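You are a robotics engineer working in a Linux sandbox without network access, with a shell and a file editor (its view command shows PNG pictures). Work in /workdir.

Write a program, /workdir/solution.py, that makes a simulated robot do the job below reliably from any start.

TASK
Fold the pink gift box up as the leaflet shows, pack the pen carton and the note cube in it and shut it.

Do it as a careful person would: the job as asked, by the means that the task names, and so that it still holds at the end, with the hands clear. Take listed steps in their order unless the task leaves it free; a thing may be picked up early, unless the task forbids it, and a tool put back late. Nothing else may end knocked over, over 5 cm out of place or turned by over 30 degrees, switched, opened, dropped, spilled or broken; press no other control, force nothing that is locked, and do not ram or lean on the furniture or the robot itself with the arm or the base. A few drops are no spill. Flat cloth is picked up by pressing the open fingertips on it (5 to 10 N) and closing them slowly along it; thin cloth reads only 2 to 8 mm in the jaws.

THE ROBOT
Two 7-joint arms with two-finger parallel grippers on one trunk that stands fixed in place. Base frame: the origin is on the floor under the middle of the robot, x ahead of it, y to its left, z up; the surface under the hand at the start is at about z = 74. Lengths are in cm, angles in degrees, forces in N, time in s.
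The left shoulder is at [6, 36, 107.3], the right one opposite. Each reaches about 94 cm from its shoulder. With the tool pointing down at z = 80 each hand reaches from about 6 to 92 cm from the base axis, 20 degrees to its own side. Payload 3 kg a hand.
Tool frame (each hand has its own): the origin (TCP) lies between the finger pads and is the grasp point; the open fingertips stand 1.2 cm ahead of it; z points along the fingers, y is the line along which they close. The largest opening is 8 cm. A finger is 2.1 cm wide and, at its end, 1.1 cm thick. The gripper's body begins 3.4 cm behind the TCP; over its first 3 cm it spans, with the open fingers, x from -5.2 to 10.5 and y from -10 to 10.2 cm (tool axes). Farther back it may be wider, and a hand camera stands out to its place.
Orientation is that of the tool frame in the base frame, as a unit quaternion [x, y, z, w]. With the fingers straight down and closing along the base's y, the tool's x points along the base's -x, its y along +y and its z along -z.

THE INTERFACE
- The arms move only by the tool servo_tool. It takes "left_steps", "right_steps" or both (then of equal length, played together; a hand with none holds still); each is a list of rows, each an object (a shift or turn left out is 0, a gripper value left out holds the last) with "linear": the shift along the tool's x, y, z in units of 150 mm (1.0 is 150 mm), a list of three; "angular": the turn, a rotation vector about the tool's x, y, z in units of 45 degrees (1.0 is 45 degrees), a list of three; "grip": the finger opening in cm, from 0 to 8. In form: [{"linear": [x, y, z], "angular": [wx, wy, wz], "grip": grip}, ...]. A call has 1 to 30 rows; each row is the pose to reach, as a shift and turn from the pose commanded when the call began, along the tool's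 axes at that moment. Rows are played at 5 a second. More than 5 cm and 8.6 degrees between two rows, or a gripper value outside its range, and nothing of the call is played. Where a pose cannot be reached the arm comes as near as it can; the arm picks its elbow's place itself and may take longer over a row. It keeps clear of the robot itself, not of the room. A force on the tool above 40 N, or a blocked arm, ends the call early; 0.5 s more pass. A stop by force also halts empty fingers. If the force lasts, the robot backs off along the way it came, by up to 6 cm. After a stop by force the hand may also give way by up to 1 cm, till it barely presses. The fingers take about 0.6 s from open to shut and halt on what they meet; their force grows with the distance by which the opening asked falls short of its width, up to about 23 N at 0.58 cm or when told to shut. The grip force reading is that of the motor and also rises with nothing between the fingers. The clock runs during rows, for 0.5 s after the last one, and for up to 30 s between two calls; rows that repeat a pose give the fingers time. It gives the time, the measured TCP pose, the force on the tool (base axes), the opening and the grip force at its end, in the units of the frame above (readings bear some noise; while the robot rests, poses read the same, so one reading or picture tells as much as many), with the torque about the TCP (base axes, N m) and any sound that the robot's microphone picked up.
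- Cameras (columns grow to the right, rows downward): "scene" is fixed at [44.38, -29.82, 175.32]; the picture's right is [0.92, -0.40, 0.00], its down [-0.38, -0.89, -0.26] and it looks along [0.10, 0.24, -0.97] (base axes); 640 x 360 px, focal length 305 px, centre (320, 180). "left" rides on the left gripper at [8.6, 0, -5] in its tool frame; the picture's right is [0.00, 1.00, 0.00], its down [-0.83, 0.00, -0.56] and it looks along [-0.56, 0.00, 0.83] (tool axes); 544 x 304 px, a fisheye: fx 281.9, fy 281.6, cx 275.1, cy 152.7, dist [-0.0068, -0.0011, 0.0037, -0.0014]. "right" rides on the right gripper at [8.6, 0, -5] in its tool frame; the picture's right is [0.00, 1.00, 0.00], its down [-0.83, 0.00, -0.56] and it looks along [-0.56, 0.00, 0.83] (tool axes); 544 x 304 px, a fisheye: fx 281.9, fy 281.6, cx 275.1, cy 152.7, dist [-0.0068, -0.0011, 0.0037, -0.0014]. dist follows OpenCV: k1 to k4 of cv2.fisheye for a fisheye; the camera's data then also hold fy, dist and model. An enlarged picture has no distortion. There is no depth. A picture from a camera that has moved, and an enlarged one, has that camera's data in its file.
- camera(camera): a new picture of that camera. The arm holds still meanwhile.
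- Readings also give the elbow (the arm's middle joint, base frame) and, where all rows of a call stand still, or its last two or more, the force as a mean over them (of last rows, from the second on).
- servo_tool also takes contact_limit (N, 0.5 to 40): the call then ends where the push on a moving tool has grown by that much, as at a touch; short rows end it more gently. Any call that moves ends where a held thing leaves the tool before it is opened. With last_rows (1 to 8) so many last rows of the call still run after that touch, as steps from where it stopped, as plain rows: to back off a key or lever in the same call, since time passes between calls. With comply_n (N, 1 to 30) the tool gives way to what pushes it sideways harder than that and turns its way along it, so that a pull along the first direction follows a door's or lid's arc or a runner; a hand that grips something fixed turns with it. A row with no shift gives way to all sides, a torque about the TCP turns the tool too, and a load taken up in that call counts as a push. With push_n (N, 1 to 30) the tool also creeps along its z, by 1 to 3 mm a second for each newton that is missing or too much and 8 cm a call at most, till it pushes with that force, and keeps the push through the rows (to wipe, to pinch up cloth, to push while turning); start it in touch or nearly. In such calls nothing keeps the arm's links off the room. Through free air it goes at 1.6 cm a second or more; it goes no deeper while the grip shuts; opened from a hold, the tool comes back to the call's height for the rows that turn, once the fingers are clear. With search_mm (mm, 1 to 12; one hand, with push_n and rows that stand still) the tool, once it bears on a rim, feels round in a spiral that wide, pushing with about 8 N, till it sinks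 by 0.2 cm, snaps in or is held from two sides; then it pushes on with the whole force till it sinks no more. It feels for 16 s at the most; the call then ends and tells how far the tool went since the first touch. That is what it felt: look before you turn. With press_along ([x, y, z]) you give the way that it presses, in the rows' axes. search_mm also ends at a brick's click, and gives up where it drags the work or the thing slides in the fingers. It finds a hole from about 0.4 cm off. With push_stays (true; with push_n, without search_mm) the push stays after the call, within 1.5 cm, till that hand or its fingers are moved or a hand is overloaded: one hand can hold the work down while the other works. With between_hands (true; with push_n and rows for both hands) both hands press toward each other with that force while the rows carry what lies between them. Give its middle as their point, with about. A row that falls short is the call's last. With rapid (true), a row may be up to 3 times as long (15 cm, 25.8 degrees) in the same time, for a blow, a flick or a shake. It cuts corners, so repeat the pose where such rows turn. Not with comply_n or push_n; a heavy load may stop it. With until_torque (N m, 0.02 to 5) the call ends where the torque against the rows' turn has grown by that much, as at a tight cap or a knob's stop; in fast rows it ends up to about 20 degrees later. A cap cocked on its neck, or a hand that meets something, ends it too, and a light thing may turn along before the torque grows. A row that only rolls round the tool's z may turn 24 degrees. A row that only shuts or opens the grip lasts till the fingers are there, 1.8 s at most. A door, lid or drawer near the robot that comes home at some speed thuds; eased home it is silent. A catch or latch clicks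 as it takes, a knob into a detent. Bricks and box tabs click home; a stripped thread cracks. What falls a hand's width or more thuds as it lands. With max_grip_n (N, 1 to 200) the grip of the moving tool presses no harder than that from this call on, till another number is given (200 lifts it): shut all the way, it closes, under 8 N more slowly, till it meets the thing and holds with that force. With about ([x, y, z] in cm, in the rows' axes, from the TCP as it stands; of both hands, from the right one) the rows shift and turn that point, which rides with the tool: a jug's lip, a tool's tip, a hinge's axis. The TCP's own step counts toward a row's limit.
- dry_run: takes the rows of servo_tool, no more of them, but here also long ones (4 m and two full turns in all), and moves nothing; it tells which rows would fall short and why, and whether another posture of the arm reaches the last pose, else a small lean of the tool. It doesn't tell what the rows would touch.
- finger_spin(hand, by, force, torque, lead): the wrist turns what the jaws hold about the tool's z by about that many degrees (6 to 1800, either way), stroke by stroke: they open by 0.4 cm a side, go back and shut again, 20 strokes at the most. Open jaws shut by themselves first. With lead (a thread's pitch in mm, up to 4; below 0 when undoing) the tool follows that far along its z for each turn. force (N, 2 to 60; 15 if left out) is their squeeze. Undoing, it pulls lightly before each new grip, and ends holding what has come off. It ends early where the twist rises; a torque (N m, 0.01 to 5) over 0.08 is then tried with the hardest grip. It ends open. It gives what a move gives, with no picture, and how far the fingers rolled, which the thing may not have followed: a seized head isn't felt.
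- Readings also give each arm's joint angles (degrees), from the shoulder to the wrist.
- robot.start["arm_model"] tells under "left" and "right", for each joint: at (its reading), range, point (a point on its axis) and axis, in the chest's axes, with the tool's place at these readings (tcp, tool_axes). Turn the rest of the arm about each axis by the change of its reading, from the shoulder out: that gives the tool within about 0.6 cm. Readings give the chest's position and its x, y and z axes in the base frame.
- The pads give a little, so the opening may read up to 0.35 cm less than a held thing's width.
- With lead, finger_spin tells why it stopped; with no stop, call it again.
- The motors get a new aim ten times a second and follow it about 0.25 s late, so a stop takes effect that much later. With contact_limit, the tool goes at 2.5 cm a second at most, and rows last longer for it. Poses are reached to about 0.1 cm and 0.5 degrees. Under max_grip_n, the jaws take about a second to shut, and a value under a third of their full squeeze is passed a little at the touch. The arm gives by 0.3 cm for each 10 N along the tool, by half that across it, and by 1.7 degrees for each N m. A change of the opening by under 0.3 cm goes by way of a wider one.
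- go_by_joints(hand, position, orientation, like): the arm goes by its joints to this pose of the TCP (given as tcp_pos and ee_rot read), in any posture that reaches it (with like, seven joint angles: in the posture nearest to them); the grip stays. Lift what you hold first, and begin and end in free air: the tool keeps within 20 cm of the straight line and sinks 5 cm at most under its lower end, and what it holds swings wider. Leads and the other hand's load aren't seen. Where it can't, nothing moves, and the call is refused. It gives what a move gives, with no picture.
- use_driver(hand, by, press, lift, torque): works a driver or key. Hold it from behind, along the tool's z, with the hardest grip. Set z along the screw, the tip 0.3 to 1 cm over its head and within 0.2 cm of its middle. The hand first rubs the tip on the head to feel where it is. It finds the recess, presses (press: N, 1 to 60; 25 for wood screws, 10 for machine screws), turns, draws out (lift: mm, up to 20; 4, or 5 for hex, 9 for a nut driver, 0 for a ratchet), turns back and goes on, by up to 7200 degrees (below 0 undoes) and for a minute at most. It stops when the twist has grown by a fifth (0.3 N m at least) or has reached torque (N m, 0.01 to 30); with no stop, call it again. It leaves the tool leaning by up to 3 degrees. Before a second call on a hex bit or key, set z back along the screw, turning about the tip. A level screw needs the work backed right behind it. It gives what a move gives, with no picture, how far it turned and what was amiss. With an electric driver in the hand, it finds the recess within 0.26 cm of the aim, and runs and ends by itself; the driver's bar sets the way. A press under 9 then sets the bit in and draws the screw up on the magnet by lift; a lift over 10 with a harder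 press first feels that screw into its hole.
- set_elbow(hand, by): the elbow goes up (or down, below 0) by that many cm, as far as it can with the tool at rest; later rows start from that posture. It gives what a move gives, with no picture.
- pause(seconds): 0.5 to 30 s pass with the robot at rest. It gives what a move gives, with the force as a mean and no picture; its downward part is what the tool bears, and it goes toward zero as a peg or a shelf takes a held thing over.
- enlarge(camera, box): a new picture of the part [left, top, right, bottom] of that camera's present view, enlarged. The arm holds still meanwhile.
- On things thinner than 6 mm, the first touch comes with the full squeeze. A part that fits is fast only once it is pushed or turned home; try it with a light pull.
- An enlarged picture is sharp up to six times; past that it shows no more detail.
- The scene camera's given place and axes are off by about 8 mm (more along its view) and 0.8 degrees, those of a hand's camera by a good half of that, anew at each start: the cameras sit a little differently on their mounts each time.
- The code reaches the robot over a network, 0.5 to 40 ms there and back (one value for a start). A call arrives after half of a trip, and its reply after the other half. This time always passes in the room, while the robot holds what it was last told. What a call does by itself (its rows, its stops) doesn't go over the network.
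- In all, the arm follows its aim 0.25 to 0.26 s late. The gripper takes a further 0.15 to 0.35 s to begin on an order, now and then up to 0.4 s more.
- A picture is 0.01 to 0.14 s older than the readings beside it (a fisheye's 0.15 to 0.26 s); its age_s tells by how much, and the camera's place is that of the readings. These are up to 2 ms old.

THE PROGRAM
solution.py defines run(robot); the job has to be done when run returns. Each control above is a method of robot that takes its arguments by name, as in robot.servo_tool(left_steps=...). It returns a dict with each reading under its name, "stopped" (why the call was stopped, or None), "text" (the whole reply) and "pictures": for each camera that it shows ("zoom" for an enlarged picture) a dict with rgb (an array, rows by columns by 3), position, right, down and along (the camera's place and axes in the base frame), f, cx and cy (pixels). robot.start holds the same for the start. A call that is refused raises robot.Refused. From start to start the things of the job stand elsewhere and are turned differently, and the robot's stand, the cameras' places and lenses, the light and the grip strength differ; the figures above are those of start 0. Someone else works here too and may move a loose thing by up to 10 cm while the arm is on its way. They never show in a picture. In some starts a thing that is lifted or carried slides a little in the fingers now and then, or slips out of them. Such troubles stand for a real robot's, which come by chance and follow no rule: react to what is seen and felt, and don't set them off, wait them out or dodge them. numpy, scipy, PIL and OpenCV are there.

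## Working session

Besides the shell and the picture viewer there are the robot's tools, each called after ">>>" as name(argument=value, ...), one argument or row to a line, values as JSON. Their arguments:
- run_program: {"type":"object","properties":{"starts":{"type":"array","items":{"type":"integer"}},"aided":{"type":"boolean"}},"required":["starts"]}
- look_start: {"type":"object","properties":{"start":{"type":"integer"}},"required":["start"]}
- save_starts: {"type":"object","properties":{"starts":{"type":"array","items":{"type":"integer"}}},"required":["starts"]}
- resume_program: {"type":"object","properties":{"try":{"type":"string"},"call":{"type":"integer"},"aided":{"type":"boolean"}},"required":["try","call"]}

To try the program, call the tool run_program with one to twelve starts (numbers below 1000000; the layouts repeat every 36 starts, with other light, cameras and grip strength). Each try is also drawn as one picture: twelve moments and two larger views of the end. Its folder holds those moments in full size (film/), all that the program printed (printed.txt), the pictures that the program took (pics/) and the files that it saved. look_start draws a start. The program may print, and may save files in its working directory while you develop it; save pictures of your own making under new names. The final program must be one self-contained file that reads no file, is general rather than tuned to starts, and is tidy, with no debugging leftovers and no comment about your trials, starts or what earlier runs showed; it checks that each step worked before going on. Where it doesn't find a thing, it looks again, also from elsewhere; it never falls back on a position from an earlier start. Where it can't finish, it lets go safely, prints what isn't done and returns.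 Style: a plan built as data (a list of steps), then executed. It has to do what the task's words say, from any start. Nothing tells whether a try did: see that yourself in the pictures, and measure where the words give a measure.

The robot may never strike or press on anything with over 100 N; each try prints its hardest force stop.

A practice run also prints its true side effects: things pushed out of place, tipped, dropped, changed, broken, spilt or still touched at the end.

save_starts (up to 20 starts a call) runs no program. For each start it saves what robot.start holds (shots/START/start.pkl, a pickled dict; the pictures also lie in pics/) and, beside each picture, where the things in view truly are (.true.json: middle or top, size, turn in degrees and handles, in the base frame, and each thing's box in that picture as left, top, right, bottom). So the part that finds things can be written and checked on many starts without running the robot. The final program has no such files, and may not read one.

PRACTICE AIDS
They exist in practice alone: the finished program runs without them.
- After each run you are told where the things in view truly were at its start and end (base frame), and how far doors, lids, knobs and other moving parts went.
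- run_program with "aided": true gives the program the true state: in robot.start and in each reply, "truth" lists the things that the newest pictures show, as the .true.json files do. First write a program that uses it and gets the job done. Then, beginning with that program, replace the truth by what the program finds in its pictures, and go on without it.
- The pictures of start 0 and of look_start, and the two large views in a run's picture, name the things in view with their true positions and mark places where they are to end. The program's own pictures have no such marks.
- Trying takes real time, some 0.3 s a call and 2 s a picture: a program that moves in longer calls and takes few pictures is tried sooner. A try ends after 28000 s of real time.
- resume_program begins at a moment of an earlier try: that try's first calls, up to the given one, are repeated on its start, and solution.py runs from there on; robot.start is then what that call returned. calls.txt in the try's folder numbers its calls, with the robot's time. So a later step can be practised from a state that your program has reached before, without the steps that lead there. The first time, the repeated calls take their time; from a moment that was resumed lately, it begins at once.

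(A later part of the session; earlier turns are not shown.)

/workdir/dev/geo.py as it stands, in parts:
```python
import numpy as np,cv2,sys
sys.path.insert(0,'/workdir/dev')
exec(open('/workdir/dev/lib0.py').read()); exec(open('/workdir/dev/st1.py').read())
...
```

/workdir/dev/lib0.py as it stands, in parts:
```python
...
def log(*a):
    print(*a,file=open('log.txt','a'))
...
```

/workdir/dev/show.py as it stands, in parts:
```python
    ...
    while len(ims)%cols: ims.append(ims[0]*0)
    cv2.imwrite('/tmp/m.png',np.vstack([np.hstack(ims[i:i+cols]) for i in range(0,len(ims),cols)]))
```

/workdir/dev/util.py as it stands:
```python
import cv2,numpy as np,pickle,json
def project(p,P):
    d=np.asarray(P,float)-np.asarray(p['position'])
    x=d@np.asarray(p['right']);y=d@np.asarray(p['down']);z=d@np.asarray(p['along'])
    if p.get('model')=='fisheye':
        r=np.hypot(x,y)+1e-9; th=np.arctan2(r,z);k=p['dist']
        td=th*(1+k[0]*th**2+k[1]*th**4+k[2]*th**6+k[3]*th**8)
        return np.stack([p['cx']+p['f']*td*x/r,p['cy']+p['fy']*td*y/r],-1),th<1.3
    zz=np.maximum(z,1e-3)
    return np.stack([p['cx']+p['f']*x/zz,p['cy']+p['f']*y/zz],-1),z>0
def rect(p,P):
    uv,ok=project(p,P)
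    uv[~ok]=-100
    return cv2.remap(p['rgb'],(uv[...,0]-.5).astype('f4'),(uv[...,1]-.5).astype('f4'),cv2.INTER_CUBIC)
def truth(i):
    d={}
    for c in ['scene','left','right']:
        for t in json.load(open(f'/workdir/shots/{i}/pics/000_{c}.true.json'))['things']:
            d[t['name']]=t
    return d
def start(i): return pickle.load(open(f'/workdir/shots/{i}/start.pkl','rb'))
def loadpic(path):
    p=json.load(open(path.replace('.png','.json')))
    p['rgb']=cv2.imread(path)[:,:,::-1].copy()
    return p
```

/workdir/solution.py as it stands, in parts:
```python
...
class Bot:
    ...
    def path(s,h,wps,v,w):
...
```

View /workdir/runs/052_start8/film.png

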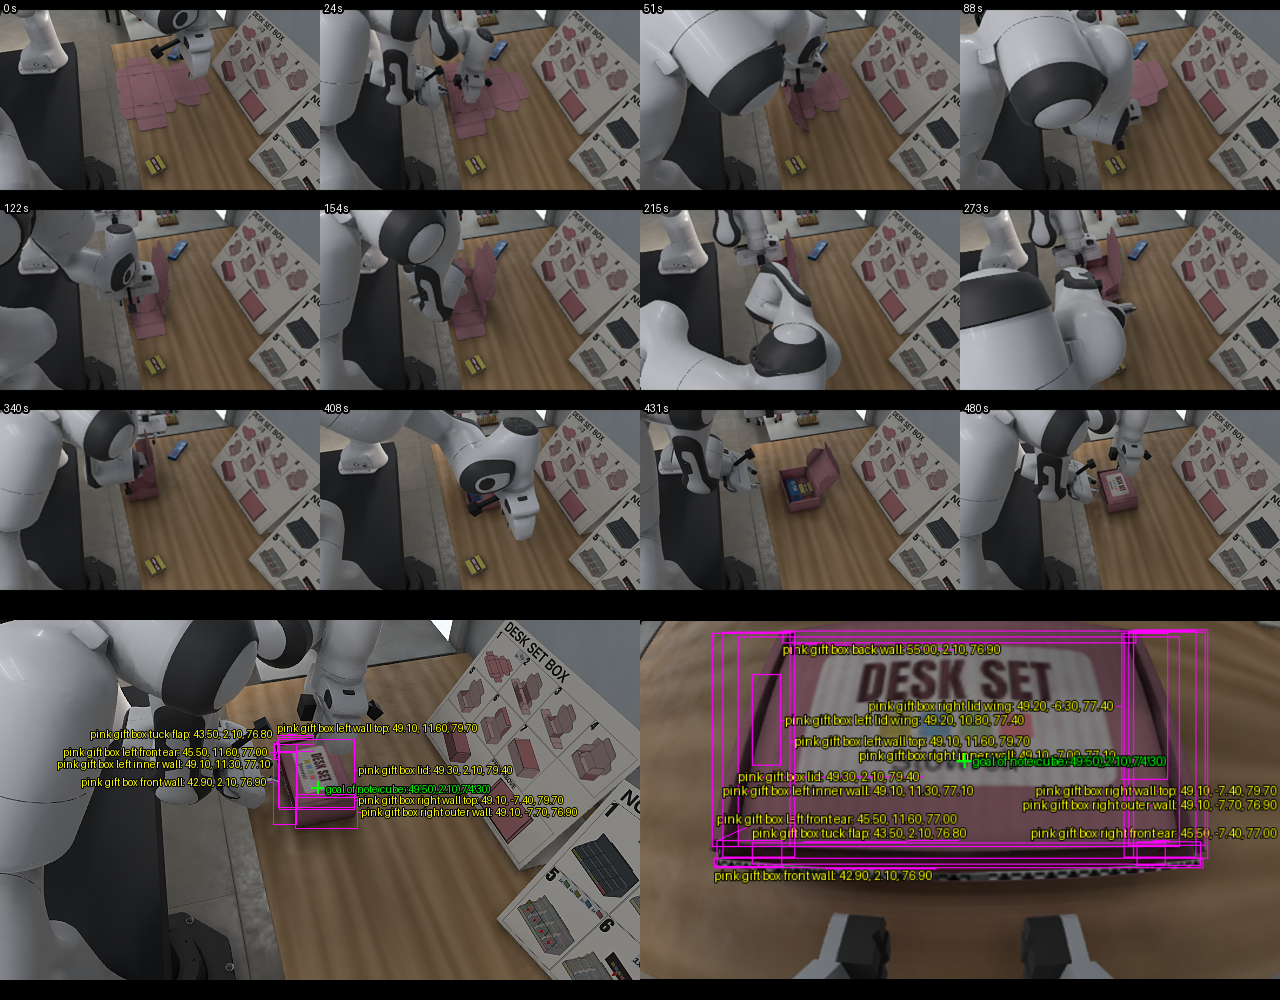

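```bash
cd /workdir
for r in 035 036 037 038 040; do echo == $r; sed -n '/^def run/,$p' runs/${r}_start8/solution.py | cut -c1-260; done; python3 - <<'E'
import sys; sys.path.insert(0,'dev')
from util import *
for i in range(36):
    t=truth(i); s=start(i)
    f=lambda n:(f"{t[n]['centre'][0]:5.1f} {t[n]['centre'][1]:5.1f} {t[n]['centre'][2]:4.1f} {t[n]['yaw']:5.0f}" if n in t else ' '*22)
    print(i,f('pink gift box'),'|',f('pen carton'),'|',f('note cube'),'|',t['pink gift box'].get('size'),np.round(s['pictures']['scene']['position']))
E
```

```text
== 035
def run(robot):
    b=Bot(robot); sg=1; W,A=hands(sg); S=side(sg,45)
    ca=lambda: b.setbox([43,12.4,0],-92); cw=lambda: b.setbox([42.95,11.1,0],-92)
    ca(); b.go(left=[anch(b,sg,88,0,0),anch(b,sg,88,0,-.3),(None,)],v=2); b.cam('right'); b.angles()
    cw(); ears(b,sg,88); b.cam(W)
    ca(); b.go(**{A:[anch(b,sg,a,th) for a,th in((87,0),(86,5),(85,10),(85,15),(85,20))]},say=False); b.angles()
    cw(); b.go(**{W:[b.pose((sg*24,-3.5,4),S),b.pose((sg*24,-3.5,1.1),S),b.pose((sg*21.1,-3.5,1.1),S)]},v=1); b.angles()
    ca(); b.go(**{A:[anch(b,sg,a,th,dz) for a,th,dz in((85,15,0),(85,10,0),(85,5,-.1),(85,0,-.3),(85,0,-.3))]}); b.cam(W); b.angles(); cw()
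    for a0 in (16,28,40,56,72):
        r=b.go(**{W:[sarc(b,sg,a) for a in range(a0,a0+(12 if a0<40 else 16),4)]}); b.angles()
    b.cam(W)
== 036
def run(robot):
    b=Bot(robot); sg=1; W,A=hands(sg); S=side(sg,45)
    ca=lambda: b.setbox([43,12.4,0],-92); cw=lambda: b.setbox([43,11.0,0],-92)
    b.cam('right')
    cw(); ears2(b,sg,88)
    ca(); b.go(**{A:[anch(b,sg,a,th) for a,th in((87,0),(86,5),(85,10),(85,15),(85,20))]},say=False)
    cw(); b.go(**{W:[b.pose((sg*24,-3.5,4),S),b.pose((sg*24,-3.5,1.1),S),b.pose((sg*21.1,-3.5,1.1),S)]},v=1); b.angles()
    ca(); b.go(**{A:[anch(b,sg,a,th,dz) for a,th,dz in((85,15,0),(85,10,0),(85,5,-.1),(85,0,-.2),(85,0,-.2))]}); b.cam(W); b.angles(); cw()
    for a0,a1 in ((16,28),(28,40),(40,56),(56,90)):
        r=b.go(**{W:[sarc(b,sg,a) for a in range(a0,a1,4)]}); b.angles()
    if b.T['right outer wall']['now']<60: return
    b.go(**{W:[sarc(b,sg,a) for a in [88,88,88]+list(range(80,35,-10))]+[b.pose((sg*24,-3,9),S)]},say=False)
    def E(a): c,s=cs(a); return dpose(b,sg,9.83+11.5*c+1.25,.15+11.5*s-1.3,v=-1)
    b.go(**{W:[b.pose((sg*27,0,11),D,g=4.6),E(25)]+[E(a) for a in range(30,86,5)]}); b.angles()
    b.go(**{W:[dpose(b,sg,*x,v=-1) for x in((10.85,10.3),(9.3,10),(7.9,9.1),(7,7.8),(6.7,6.8))]},v=.6); b.angles()
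    lock2(b,sg); b.cam(A)
== 037
def run(robot):
    b=Bot(robot); sg=1; W,A=hands(sg); S=side(sg,45); T=Dt(15)
    ca=lambda: b.setbox([43,12.4,0],-92); cw=lambda: b.setbox([43.1,11.0,0],-92)
    b.cam('right'); cw()
    b.go(**{W:[b.pose((28,-3,12),side(1,70)),b.pose((26,-2,12),T),b.pose((15,-2.35,3),T),b.pose((11,-2.35,2.4),T)]}); b.angles()
    b.go(**{W:[b.pose((7.6,-2.35,2.4),T)]},v=.4,contact_limit=7); b.angles(); b.note(robot.pause(seconds=4))
    b.go(**{W:[b.pose((14,-2.35,2.4),T),b.pose((14,1.9,2.4),T),b.pose((11,1.9,2.4),T)]},v=2); b.angles()
    b.go(**{W:[b.pose((7,1.9,2.4),T)]},v=.4,contact_limit=7); b.angles(); b.note(robot.pause(seconds=4))
    b.go(**{W:[b.pose((14,1.9,2.4),T),b.pose((26,-2,12),T),b.pose((28,-3,12),side(1,70)),b.pose((25,-3.6,4),S)]}); b.angles()
    ca(); b.go(**{A:[anch(b,sg,a,th) for a,th in((87,0),(86,5),(85,10),(85,15),(85,20))]},say=False)
    cw(); b.go(**{W:[b.pose((sg*24,-3.5,4),S),b.pose((sg*24,-3.5,1.1),S),b.pose((sg*21.1,-3.5,1.1),S)]},v=1); b.angles()
    ca(); b.go(**{A:[anch(b,sg,a,th,dz) for a,th,dz in((85,15,0),(85,10,0),(85,5,-.1),(85,0,-.2),(85,0,-.2))]}); b.cam(W); b.angles(); cw()
    for a0,a1 in ((16,28),(28,40),(40,56),(56,90)):
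        r=b.go(**{W:[sarc(b,sg,a) for a in range(a0,a1,4)]}); b.angles()
    if b.T['right outer wall']['now']<60: return
    b.go(**{W:[sarc(b,sg,a) for a in [88,88,88]+list(range(80,35,-10))]+[b.pose((sg*24,-3,9),S)]},say=False)
    def E(a): c,s=cs(a); return dpose(b,sg,9.83+11.5*c+1.25,.15+11.5*s-1.3,v=-1)
    b.go(**{W:[b.pose((sg*27,0,11),D,g=4.6),E(25)]+[E(a) for a in range(30,86,5)]}); b.angles()
    b.go(**{W:[dpose(b,sg,*x,v=-1) for x in((10.85,10.3),(9.3,10),(7.9,9.1),(7,7.8),(6.7,6.8))]},v=.6); b.angles()
    lock2(b,sg); b.cam(A)
== 038
def run(robot):
    b=Bot(robot); sg=1; W,A=hands(sg)
    b.setbox([43.1,11.4,0],-92)
    b.go(**{W:[b.rel(W,(0,0,7)),b.pose((26,-2,12),D),b.pose((26,-2,14),side(1,60))]})
    wing(b,sg)
== 040
def run(robot):
    b=Bot(robot); b.setbox([43.3,9.9,0],-91); sg=-1; W,A=hands(sg)
    b.cam('scene'); b.cam('left')
    wing(b,sg,hold=1)
    b.go(right=[b.rel('right',(0,0,0),g=4)]*4+[b.rel('right',(.5,-.3,7)),b.pose((6,-13,16),vert((1,0))),b.pose((24,-12,16),D)],left=[b.pose((-24,2,20),side(-1,70)),b.pose((-26,4,20),D)],v=3); b.cam('scene'); b.angles(); b.setbox()
    pack(b); b.setbox()
    flapfold(b)
0  61.7  -3.5 74.1  -118 |  63.6  27.4 74.8   -48 |  65.5 -44.6 75.2     3 | [19.6, 11.8, 0.3] [ 44. -30. 175.]
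1  61.4  15.4 74.1  -133 |  57.4  44.2 74.8   -43 |  56.7 -11.3 75.2   112 | [19.6, 11.8, 0.3] [ 55.  73. 157.]
2  60.8  -9.7 74.1   -23 |  59.5  21.8 74.8    34 |  47.5 -47.9 75.2   109 | [19.6, 11.8, 0.3] [ 15. 117. 190.]
3  65.2  25.0 74.1   176 |  59.5  45.7 74.8  -177 |  51.1 -14.9 75.2   163 | [19.6, 11.8, 0.3] [ 38.  95. 183.]
4  67.8  17.1 74.1   177 |  55.9  41.4 74.8    96 |  50.7 -26.1 75.2   -34 | [19.6, 11.8, 0.3] [ 46.  64. 167.]
5  56.3   9.7 74.1  -176 |  65.9  33.7 74.8    30 |  45.6 -22.1 75.2   -42 | [19.6, 11.8, 0.3] [ 31.   4. 179.]
6  59.6   8.4 74.1  -146 |  57.2  38.4 74.8  -153 |  48.2 -17.0 75.2  -139 | [19.6, 11.8, 0.3] [-25. 179. 200.]
7  54.7  10.8 74.1  -103 |  62.6  46.2 74.8  -105 |  47.0 -18.4 75.2     5 | [19.6, 11.8, 0.3] [ 24. 158. 172.]
8  44.5   6.1 74.1   -93 |  66.5  27.7 74.8  -132 |  40.2 -30.6 75.2   105 | [19.6, 11.8, 0.3] [ 32. -67. 149.]
9  49.8   5.7 74.1   -97 |  47.7  36.8 74.8   135 |  42.0 -29.1 75.2    71 | [19.6, 11.8, 0.3] [-25. 118. 190.]
10  51.7   0.5 74.1  -125 |  61.9  36.9 74.8    61 |  46.0 -26.1 75.2   -48 | [19.6, 11.8, 0.3] [ 20.  98. 173.]
11  55.0  -5.7 74.1   -97 |  57.6  25.2 74.8   177 |  66.1 -30.0 75.2   160 | [19.6, 11.8, 0.3] [ 34. -73. 135.]
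12  58.7  15.3 74.1   -85 |  61.6  46.7 74.8  -111 |  74.3 -12.8 75.2   143 | [19.6, 11.8, 0.3] [ 22. 146. 182.]
13  56.1   6.7 74.1   -79 |  70.1  36.7 74.8   115 |  57.2 -26.5 75.2   -35 | [19.6, 11.8, 0.3] [ -18. -107.  180.]
14  47.5   0.1 74.1   -84 |  59.0  25.3 74.8     1 |  49.9 -31.0 75.2    36 | [19.6, 11.8, 0.3] [ 32.  67. 136.]
15  54.7   2.2 74.1   -70 |  52.6  32.2 74.8   158 |  43.8 -20.5 75.2    89 | [19.6, 11.8, 0.3] [  2. 100. 218.]
16  42.7   9.3 74.1   -73 |  42.4  43.0 74.8   -42 |  43.3 -17.3 75.2    49 | [19.6, 11.8, 0.3] [ 22.  10. 176.]
17  62.7  -2.8 74.1   164 |  55.7  24.0 74.8    29 |  62.8 -35.4 75.2  -176 | [19.6, 11.8, 0.3] [ 12.  92. 156.]
18  57.4  25.2 74.1   -55 |  60.7  53.0 74.8   -96 |  49.6  -3.5 75.2   -78 | [19.6, 11.8, 0.3] [ 24. 114. 171.]
19  53.7  -4.8 74.1  -109 |  49.2  26.0 74.8    59 |  58.3 -35.9 75.2   -77 | [19.6, 11.8, 0.3] [ 27.  -2. 173.]
20  61.5   7.6 74.1   -70 |  76.9  33.0 74.8   163 |  57.3 -21.7 75.2  -116 | [19.6, 11.8, 0.3] [-53. 133. 213.]
21  50.6   3.6 74.1   -69 |  63.2  35.2 74.8   165 |  47.2 -28.3 75.2   113 | [19.6, 11.8, 0.3] [ -9. 168. 214.]
22  59.1  -1.4 74.1  -154 |  45.5  24.5 74.8   151 |  41.2 -33.6 75.2  -138 | [19.6, 11.8, 0.3] [ -1. 118. 190.]
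23  50.6  -5.6 74.1  -134 |  64.1  22.5 74.8   -65 |  48.8 -41.4 75.2  -161 | [19.6, 11.8, 0.3] [ 37.  68. 140.]
24  52.9   0.0 74.1   -99 |  50.4  31.3 74.8   -60 |  62.5 -31.4 75.2    45 | [19.6, 11.8, 0.3] [  2. 102. 208.]
25  46.1   1.3 74.1   -88 |  50.9  35.6 74.8  -154 |  54.8 -27.7 75.2  -168 | [19.6, 11.8, 0.3] [-12.  98. 207.]
26  59.4   6.9 74.1   140 |  58.6  30.9 74.8  -163 |  59.0 -22.6 75.2    39 | [19.6, 11.8, 0.3] [ 12. -83. 157.]
27  48.8  -2.8 74.1   -85 |  70.8  22.3 74.8    55 |  56.4 -29.0 75.2    87 | [19.6, 11.8, 0.3] [  4. 102. 199.]
28  57.4  11.3 74.1  -177 |  52.8  36.2 74.8   166 |  52.8 -39.0 75.2   169 | [19.6, 11.8, 0.3] [ 37.   4. 181.]
29  53.3   4.2 74.1   -72 |  72.6  31.4 74.8   121 |  73.0 -12.4 75.2   -31 | [19.6, 11.8, 0.3] [ 45.  -3. 171.]
30  39.9   9.7 74.1   -99 |  51.0  39.9 74.8    87 |  50.2 -28.3 75.2   -79 | [19.6, 11.8, 0.3] [ 27.  17. 177.]
31  60.9  -3.5 74.1   -81 |  75.2  21.3 74.8   -19 |  85.9 -19.0 75.2    11 | [19.6, 11.8, 0.3] [ 17. 105. 203.]
32  55.4 -10.8 74.1   -87 |  51.4  26.5 74.8  -127 |  45.5 -38.2 75.2    71 | [19.6, 11.8, 0.3] [ 15.  89. 167.]
33  62.8   4.7 74.1  -134 |  73.8  40.9 74.8   -73 |  63.9 -26.3 75.2   -30 | [19.6, 11.8, 0.3] [ 21.  70. 168.]
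34  54.3   9.5 74.1   -85 |  60.4  41.7 74.8  -156 |  70.4  -8.2 75.2  -147 | [19.6, 11.8, 0.3] [ 27. 106. 160.]
35  46.3   7.2 74.1   -55 |  44.6  39.0 74.8  -176 |  42.3 -15.6 75.2   -54 | [19.6, 11.8, 0.3] [ 26. 109. 158.]
```

```bash
cd /workdir; python3 - <<'E'
import sys; sys.path.insert(0,'dev')
from util import *
ims=[]
for i in range(36):
    p=start(i)['pictures']['scene']
    xs,ys=np.meshgrid(np.arange(120,15,-.5),np.arange(85,-75,-.5),indexing='ij')
    P=np.stack([xs,ys,np.full_like(xs,74.2)],-1)
    im=rect(p,P)[:,:,::-1].copy()
    im=np.clip(im*(115/np.median(im[60:150,80:240])),0,255).astype('u1')
    cv2.putText(im,str(i),(3,14),0,.5,(0,255,255),1); ims.append(im)
cv2.imwrite('/tmp/m.png',np.vstack([np.hstack(ims[i:i+6]) for i in range(0,36,6)]))
E
```

```text
(no output)
```

View /tmp/m.png

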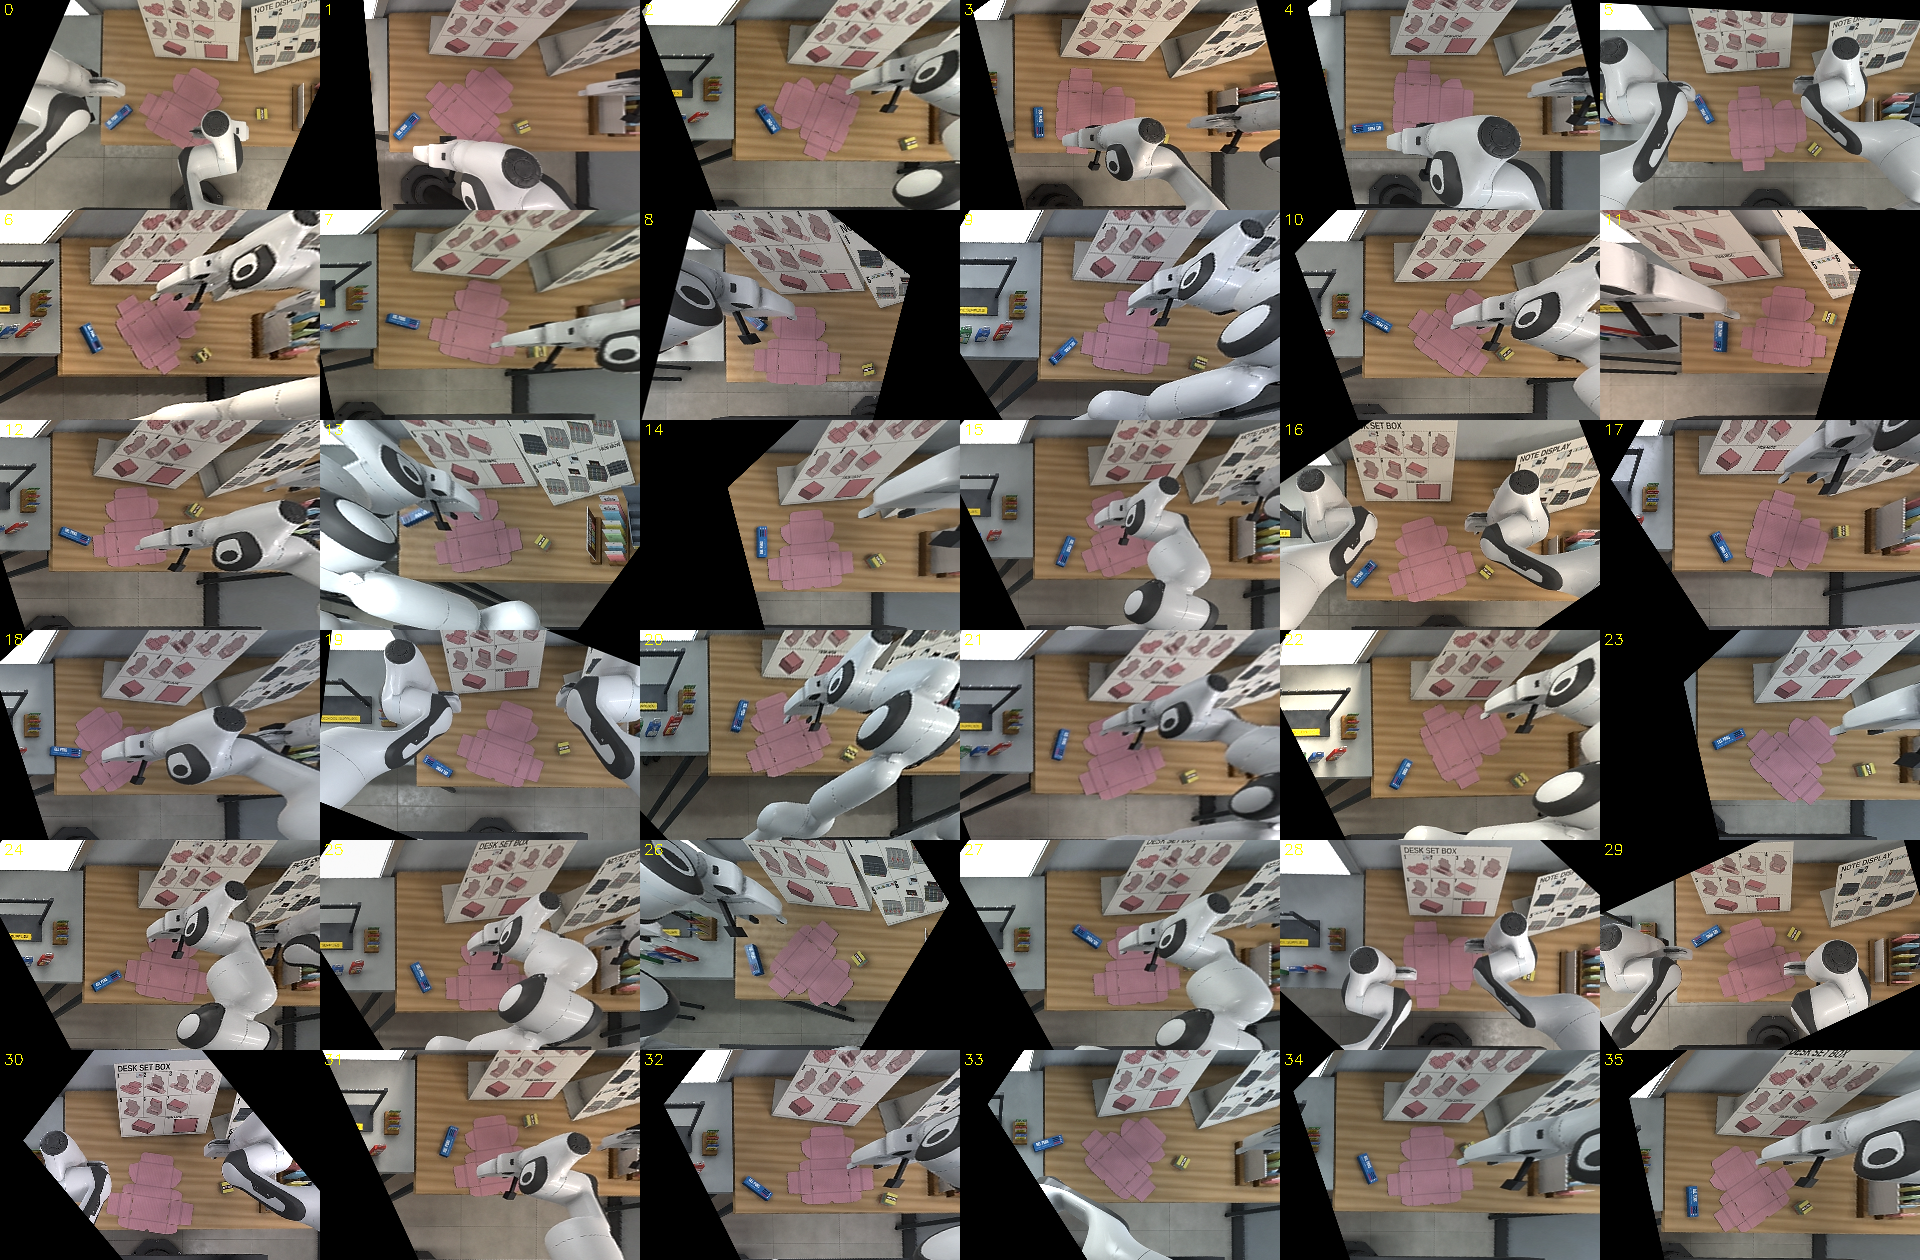

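```bash
cd /workdir; python3 - <<'E'
import sys; sys.path.insert(0,'dev')
from util import *
import matplotlib
E
python3 - <<'E'
import sys; sys.path.insert(0,'/workdir/dev')
from util import *
np.set_printoptions(precision=2,suppress=True,linewidth=200)
def chroma(rgb):
    L=np.log(rgb.astype('f4')+4); return np.stack([L[...,0]-L[...,1],L[...,2]-L[...,1],L[...,1]],-1)
def patch(t,a,b,z,oa=0,ob=0):
    y=np.radians(t['yaw']); A,B=np.meshgrid(np.linspace(-a,a,21)+oa,np.linspace(-b,b,21)+ob)
    return np.stack([t['centre'][0]+A*np.cos(y)-B*np.sin(y),t['centre'][1]+A*np.sin(y)+B*np.cos(y),A*0+z],-1)
rows={k:[] for k in 'wpbc'}
for i in range(36):
    t=truth(i); s=start(i)
    for c in ('scene','left','right'):
        p=s['pictures'][c]; o={}
        for k,P in (('w',np.vstack([patch(t['pink gift box'],1.5,4,74,a,17) for a in(-17,17)])),('p',patch(t['pink gift box'],8,8,74.3)),('b',patch(t['pen carton'],6.5,1.6,75.7)),('c',patch(t['note cube'],2,2,76.4))):
            im=rect(p,P); ok=im.sum(-1)>0
            if ok.mean()>.9: o[k]=np.median(chroma(im)[ok],0)
        if 'w' in o and o['w'][1]<-.25:
            rows['w'].append(o['w'])
            for k in 'pbc':
                if k in o: rows[k].append(o[k]-o['w'])
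for k,v in rows.items(): print(k,len(v),'\n',np.percentile(v,[0,5,15,50,85,95,100],axis=0).T)
ims=[cv2.resize(start(i)['pictures'][c]['rgb'][:,:,::-1],None,fx=.8,fy=.8) for i in (0,5,22,30,13,9) for c in ('left','right')]
cv2.imwrite('/tmp/m.png',np.vstack([np.hstack(ims[i:i+4]) for i in range(0,12,4)]))
print(start(0)['pictures']['left'].keys())
E
```

```text
w 74 
 [[ 0.14  0.15  0.17  0.2   0.23  0.24  0.31]
 [-0.39 -0.37 -0.34 -0.31 -0.27 -0.25 -0.25]
 [ 3.97  4.28  4.37  4.5   4.64  4.7   4.82]]
p 57 
 [[-0.2   0.11  0.11  0.12  0.13  0.14  0.15]
 [ 0.3   0.33  0.35  0.38  0.39  0.4   0.41]
 [-0.13 -0.06 -0.03  0.06  0.12  0.18  0.23]]
b 53 
 [[-0.78 -0.71 -0.66 -0.57 -0.29 -0.19 -0.03]
 [ 0.08  0.3   0.43  0.65  0.7   0.72  0.73]
 [-0.28 -0.2  -0.16 -0.06  0.12  0.3   0.72]]
c 52 
 [[-0.21 -0.2  -0.15 -0.13 -0.09 -0.02  0.  ]
 [-0.32 -0.29 -0.25 -0.15 -0.02  0.28  0.3 ]
 [-0.7  -0.01  0.05  0.34  0.47  0.53  0.65]]
dict_keys(['position', 'right', 'down', 'along', 'f', 'cx', 'cy', 'fy', 'dist', 'model', 'age_s', 'rgb'])Traceback (most recent call last):
  File "<stdin>", line 3, in <module>
ModuleNotFoundError: No module named 'matplotlib'
```

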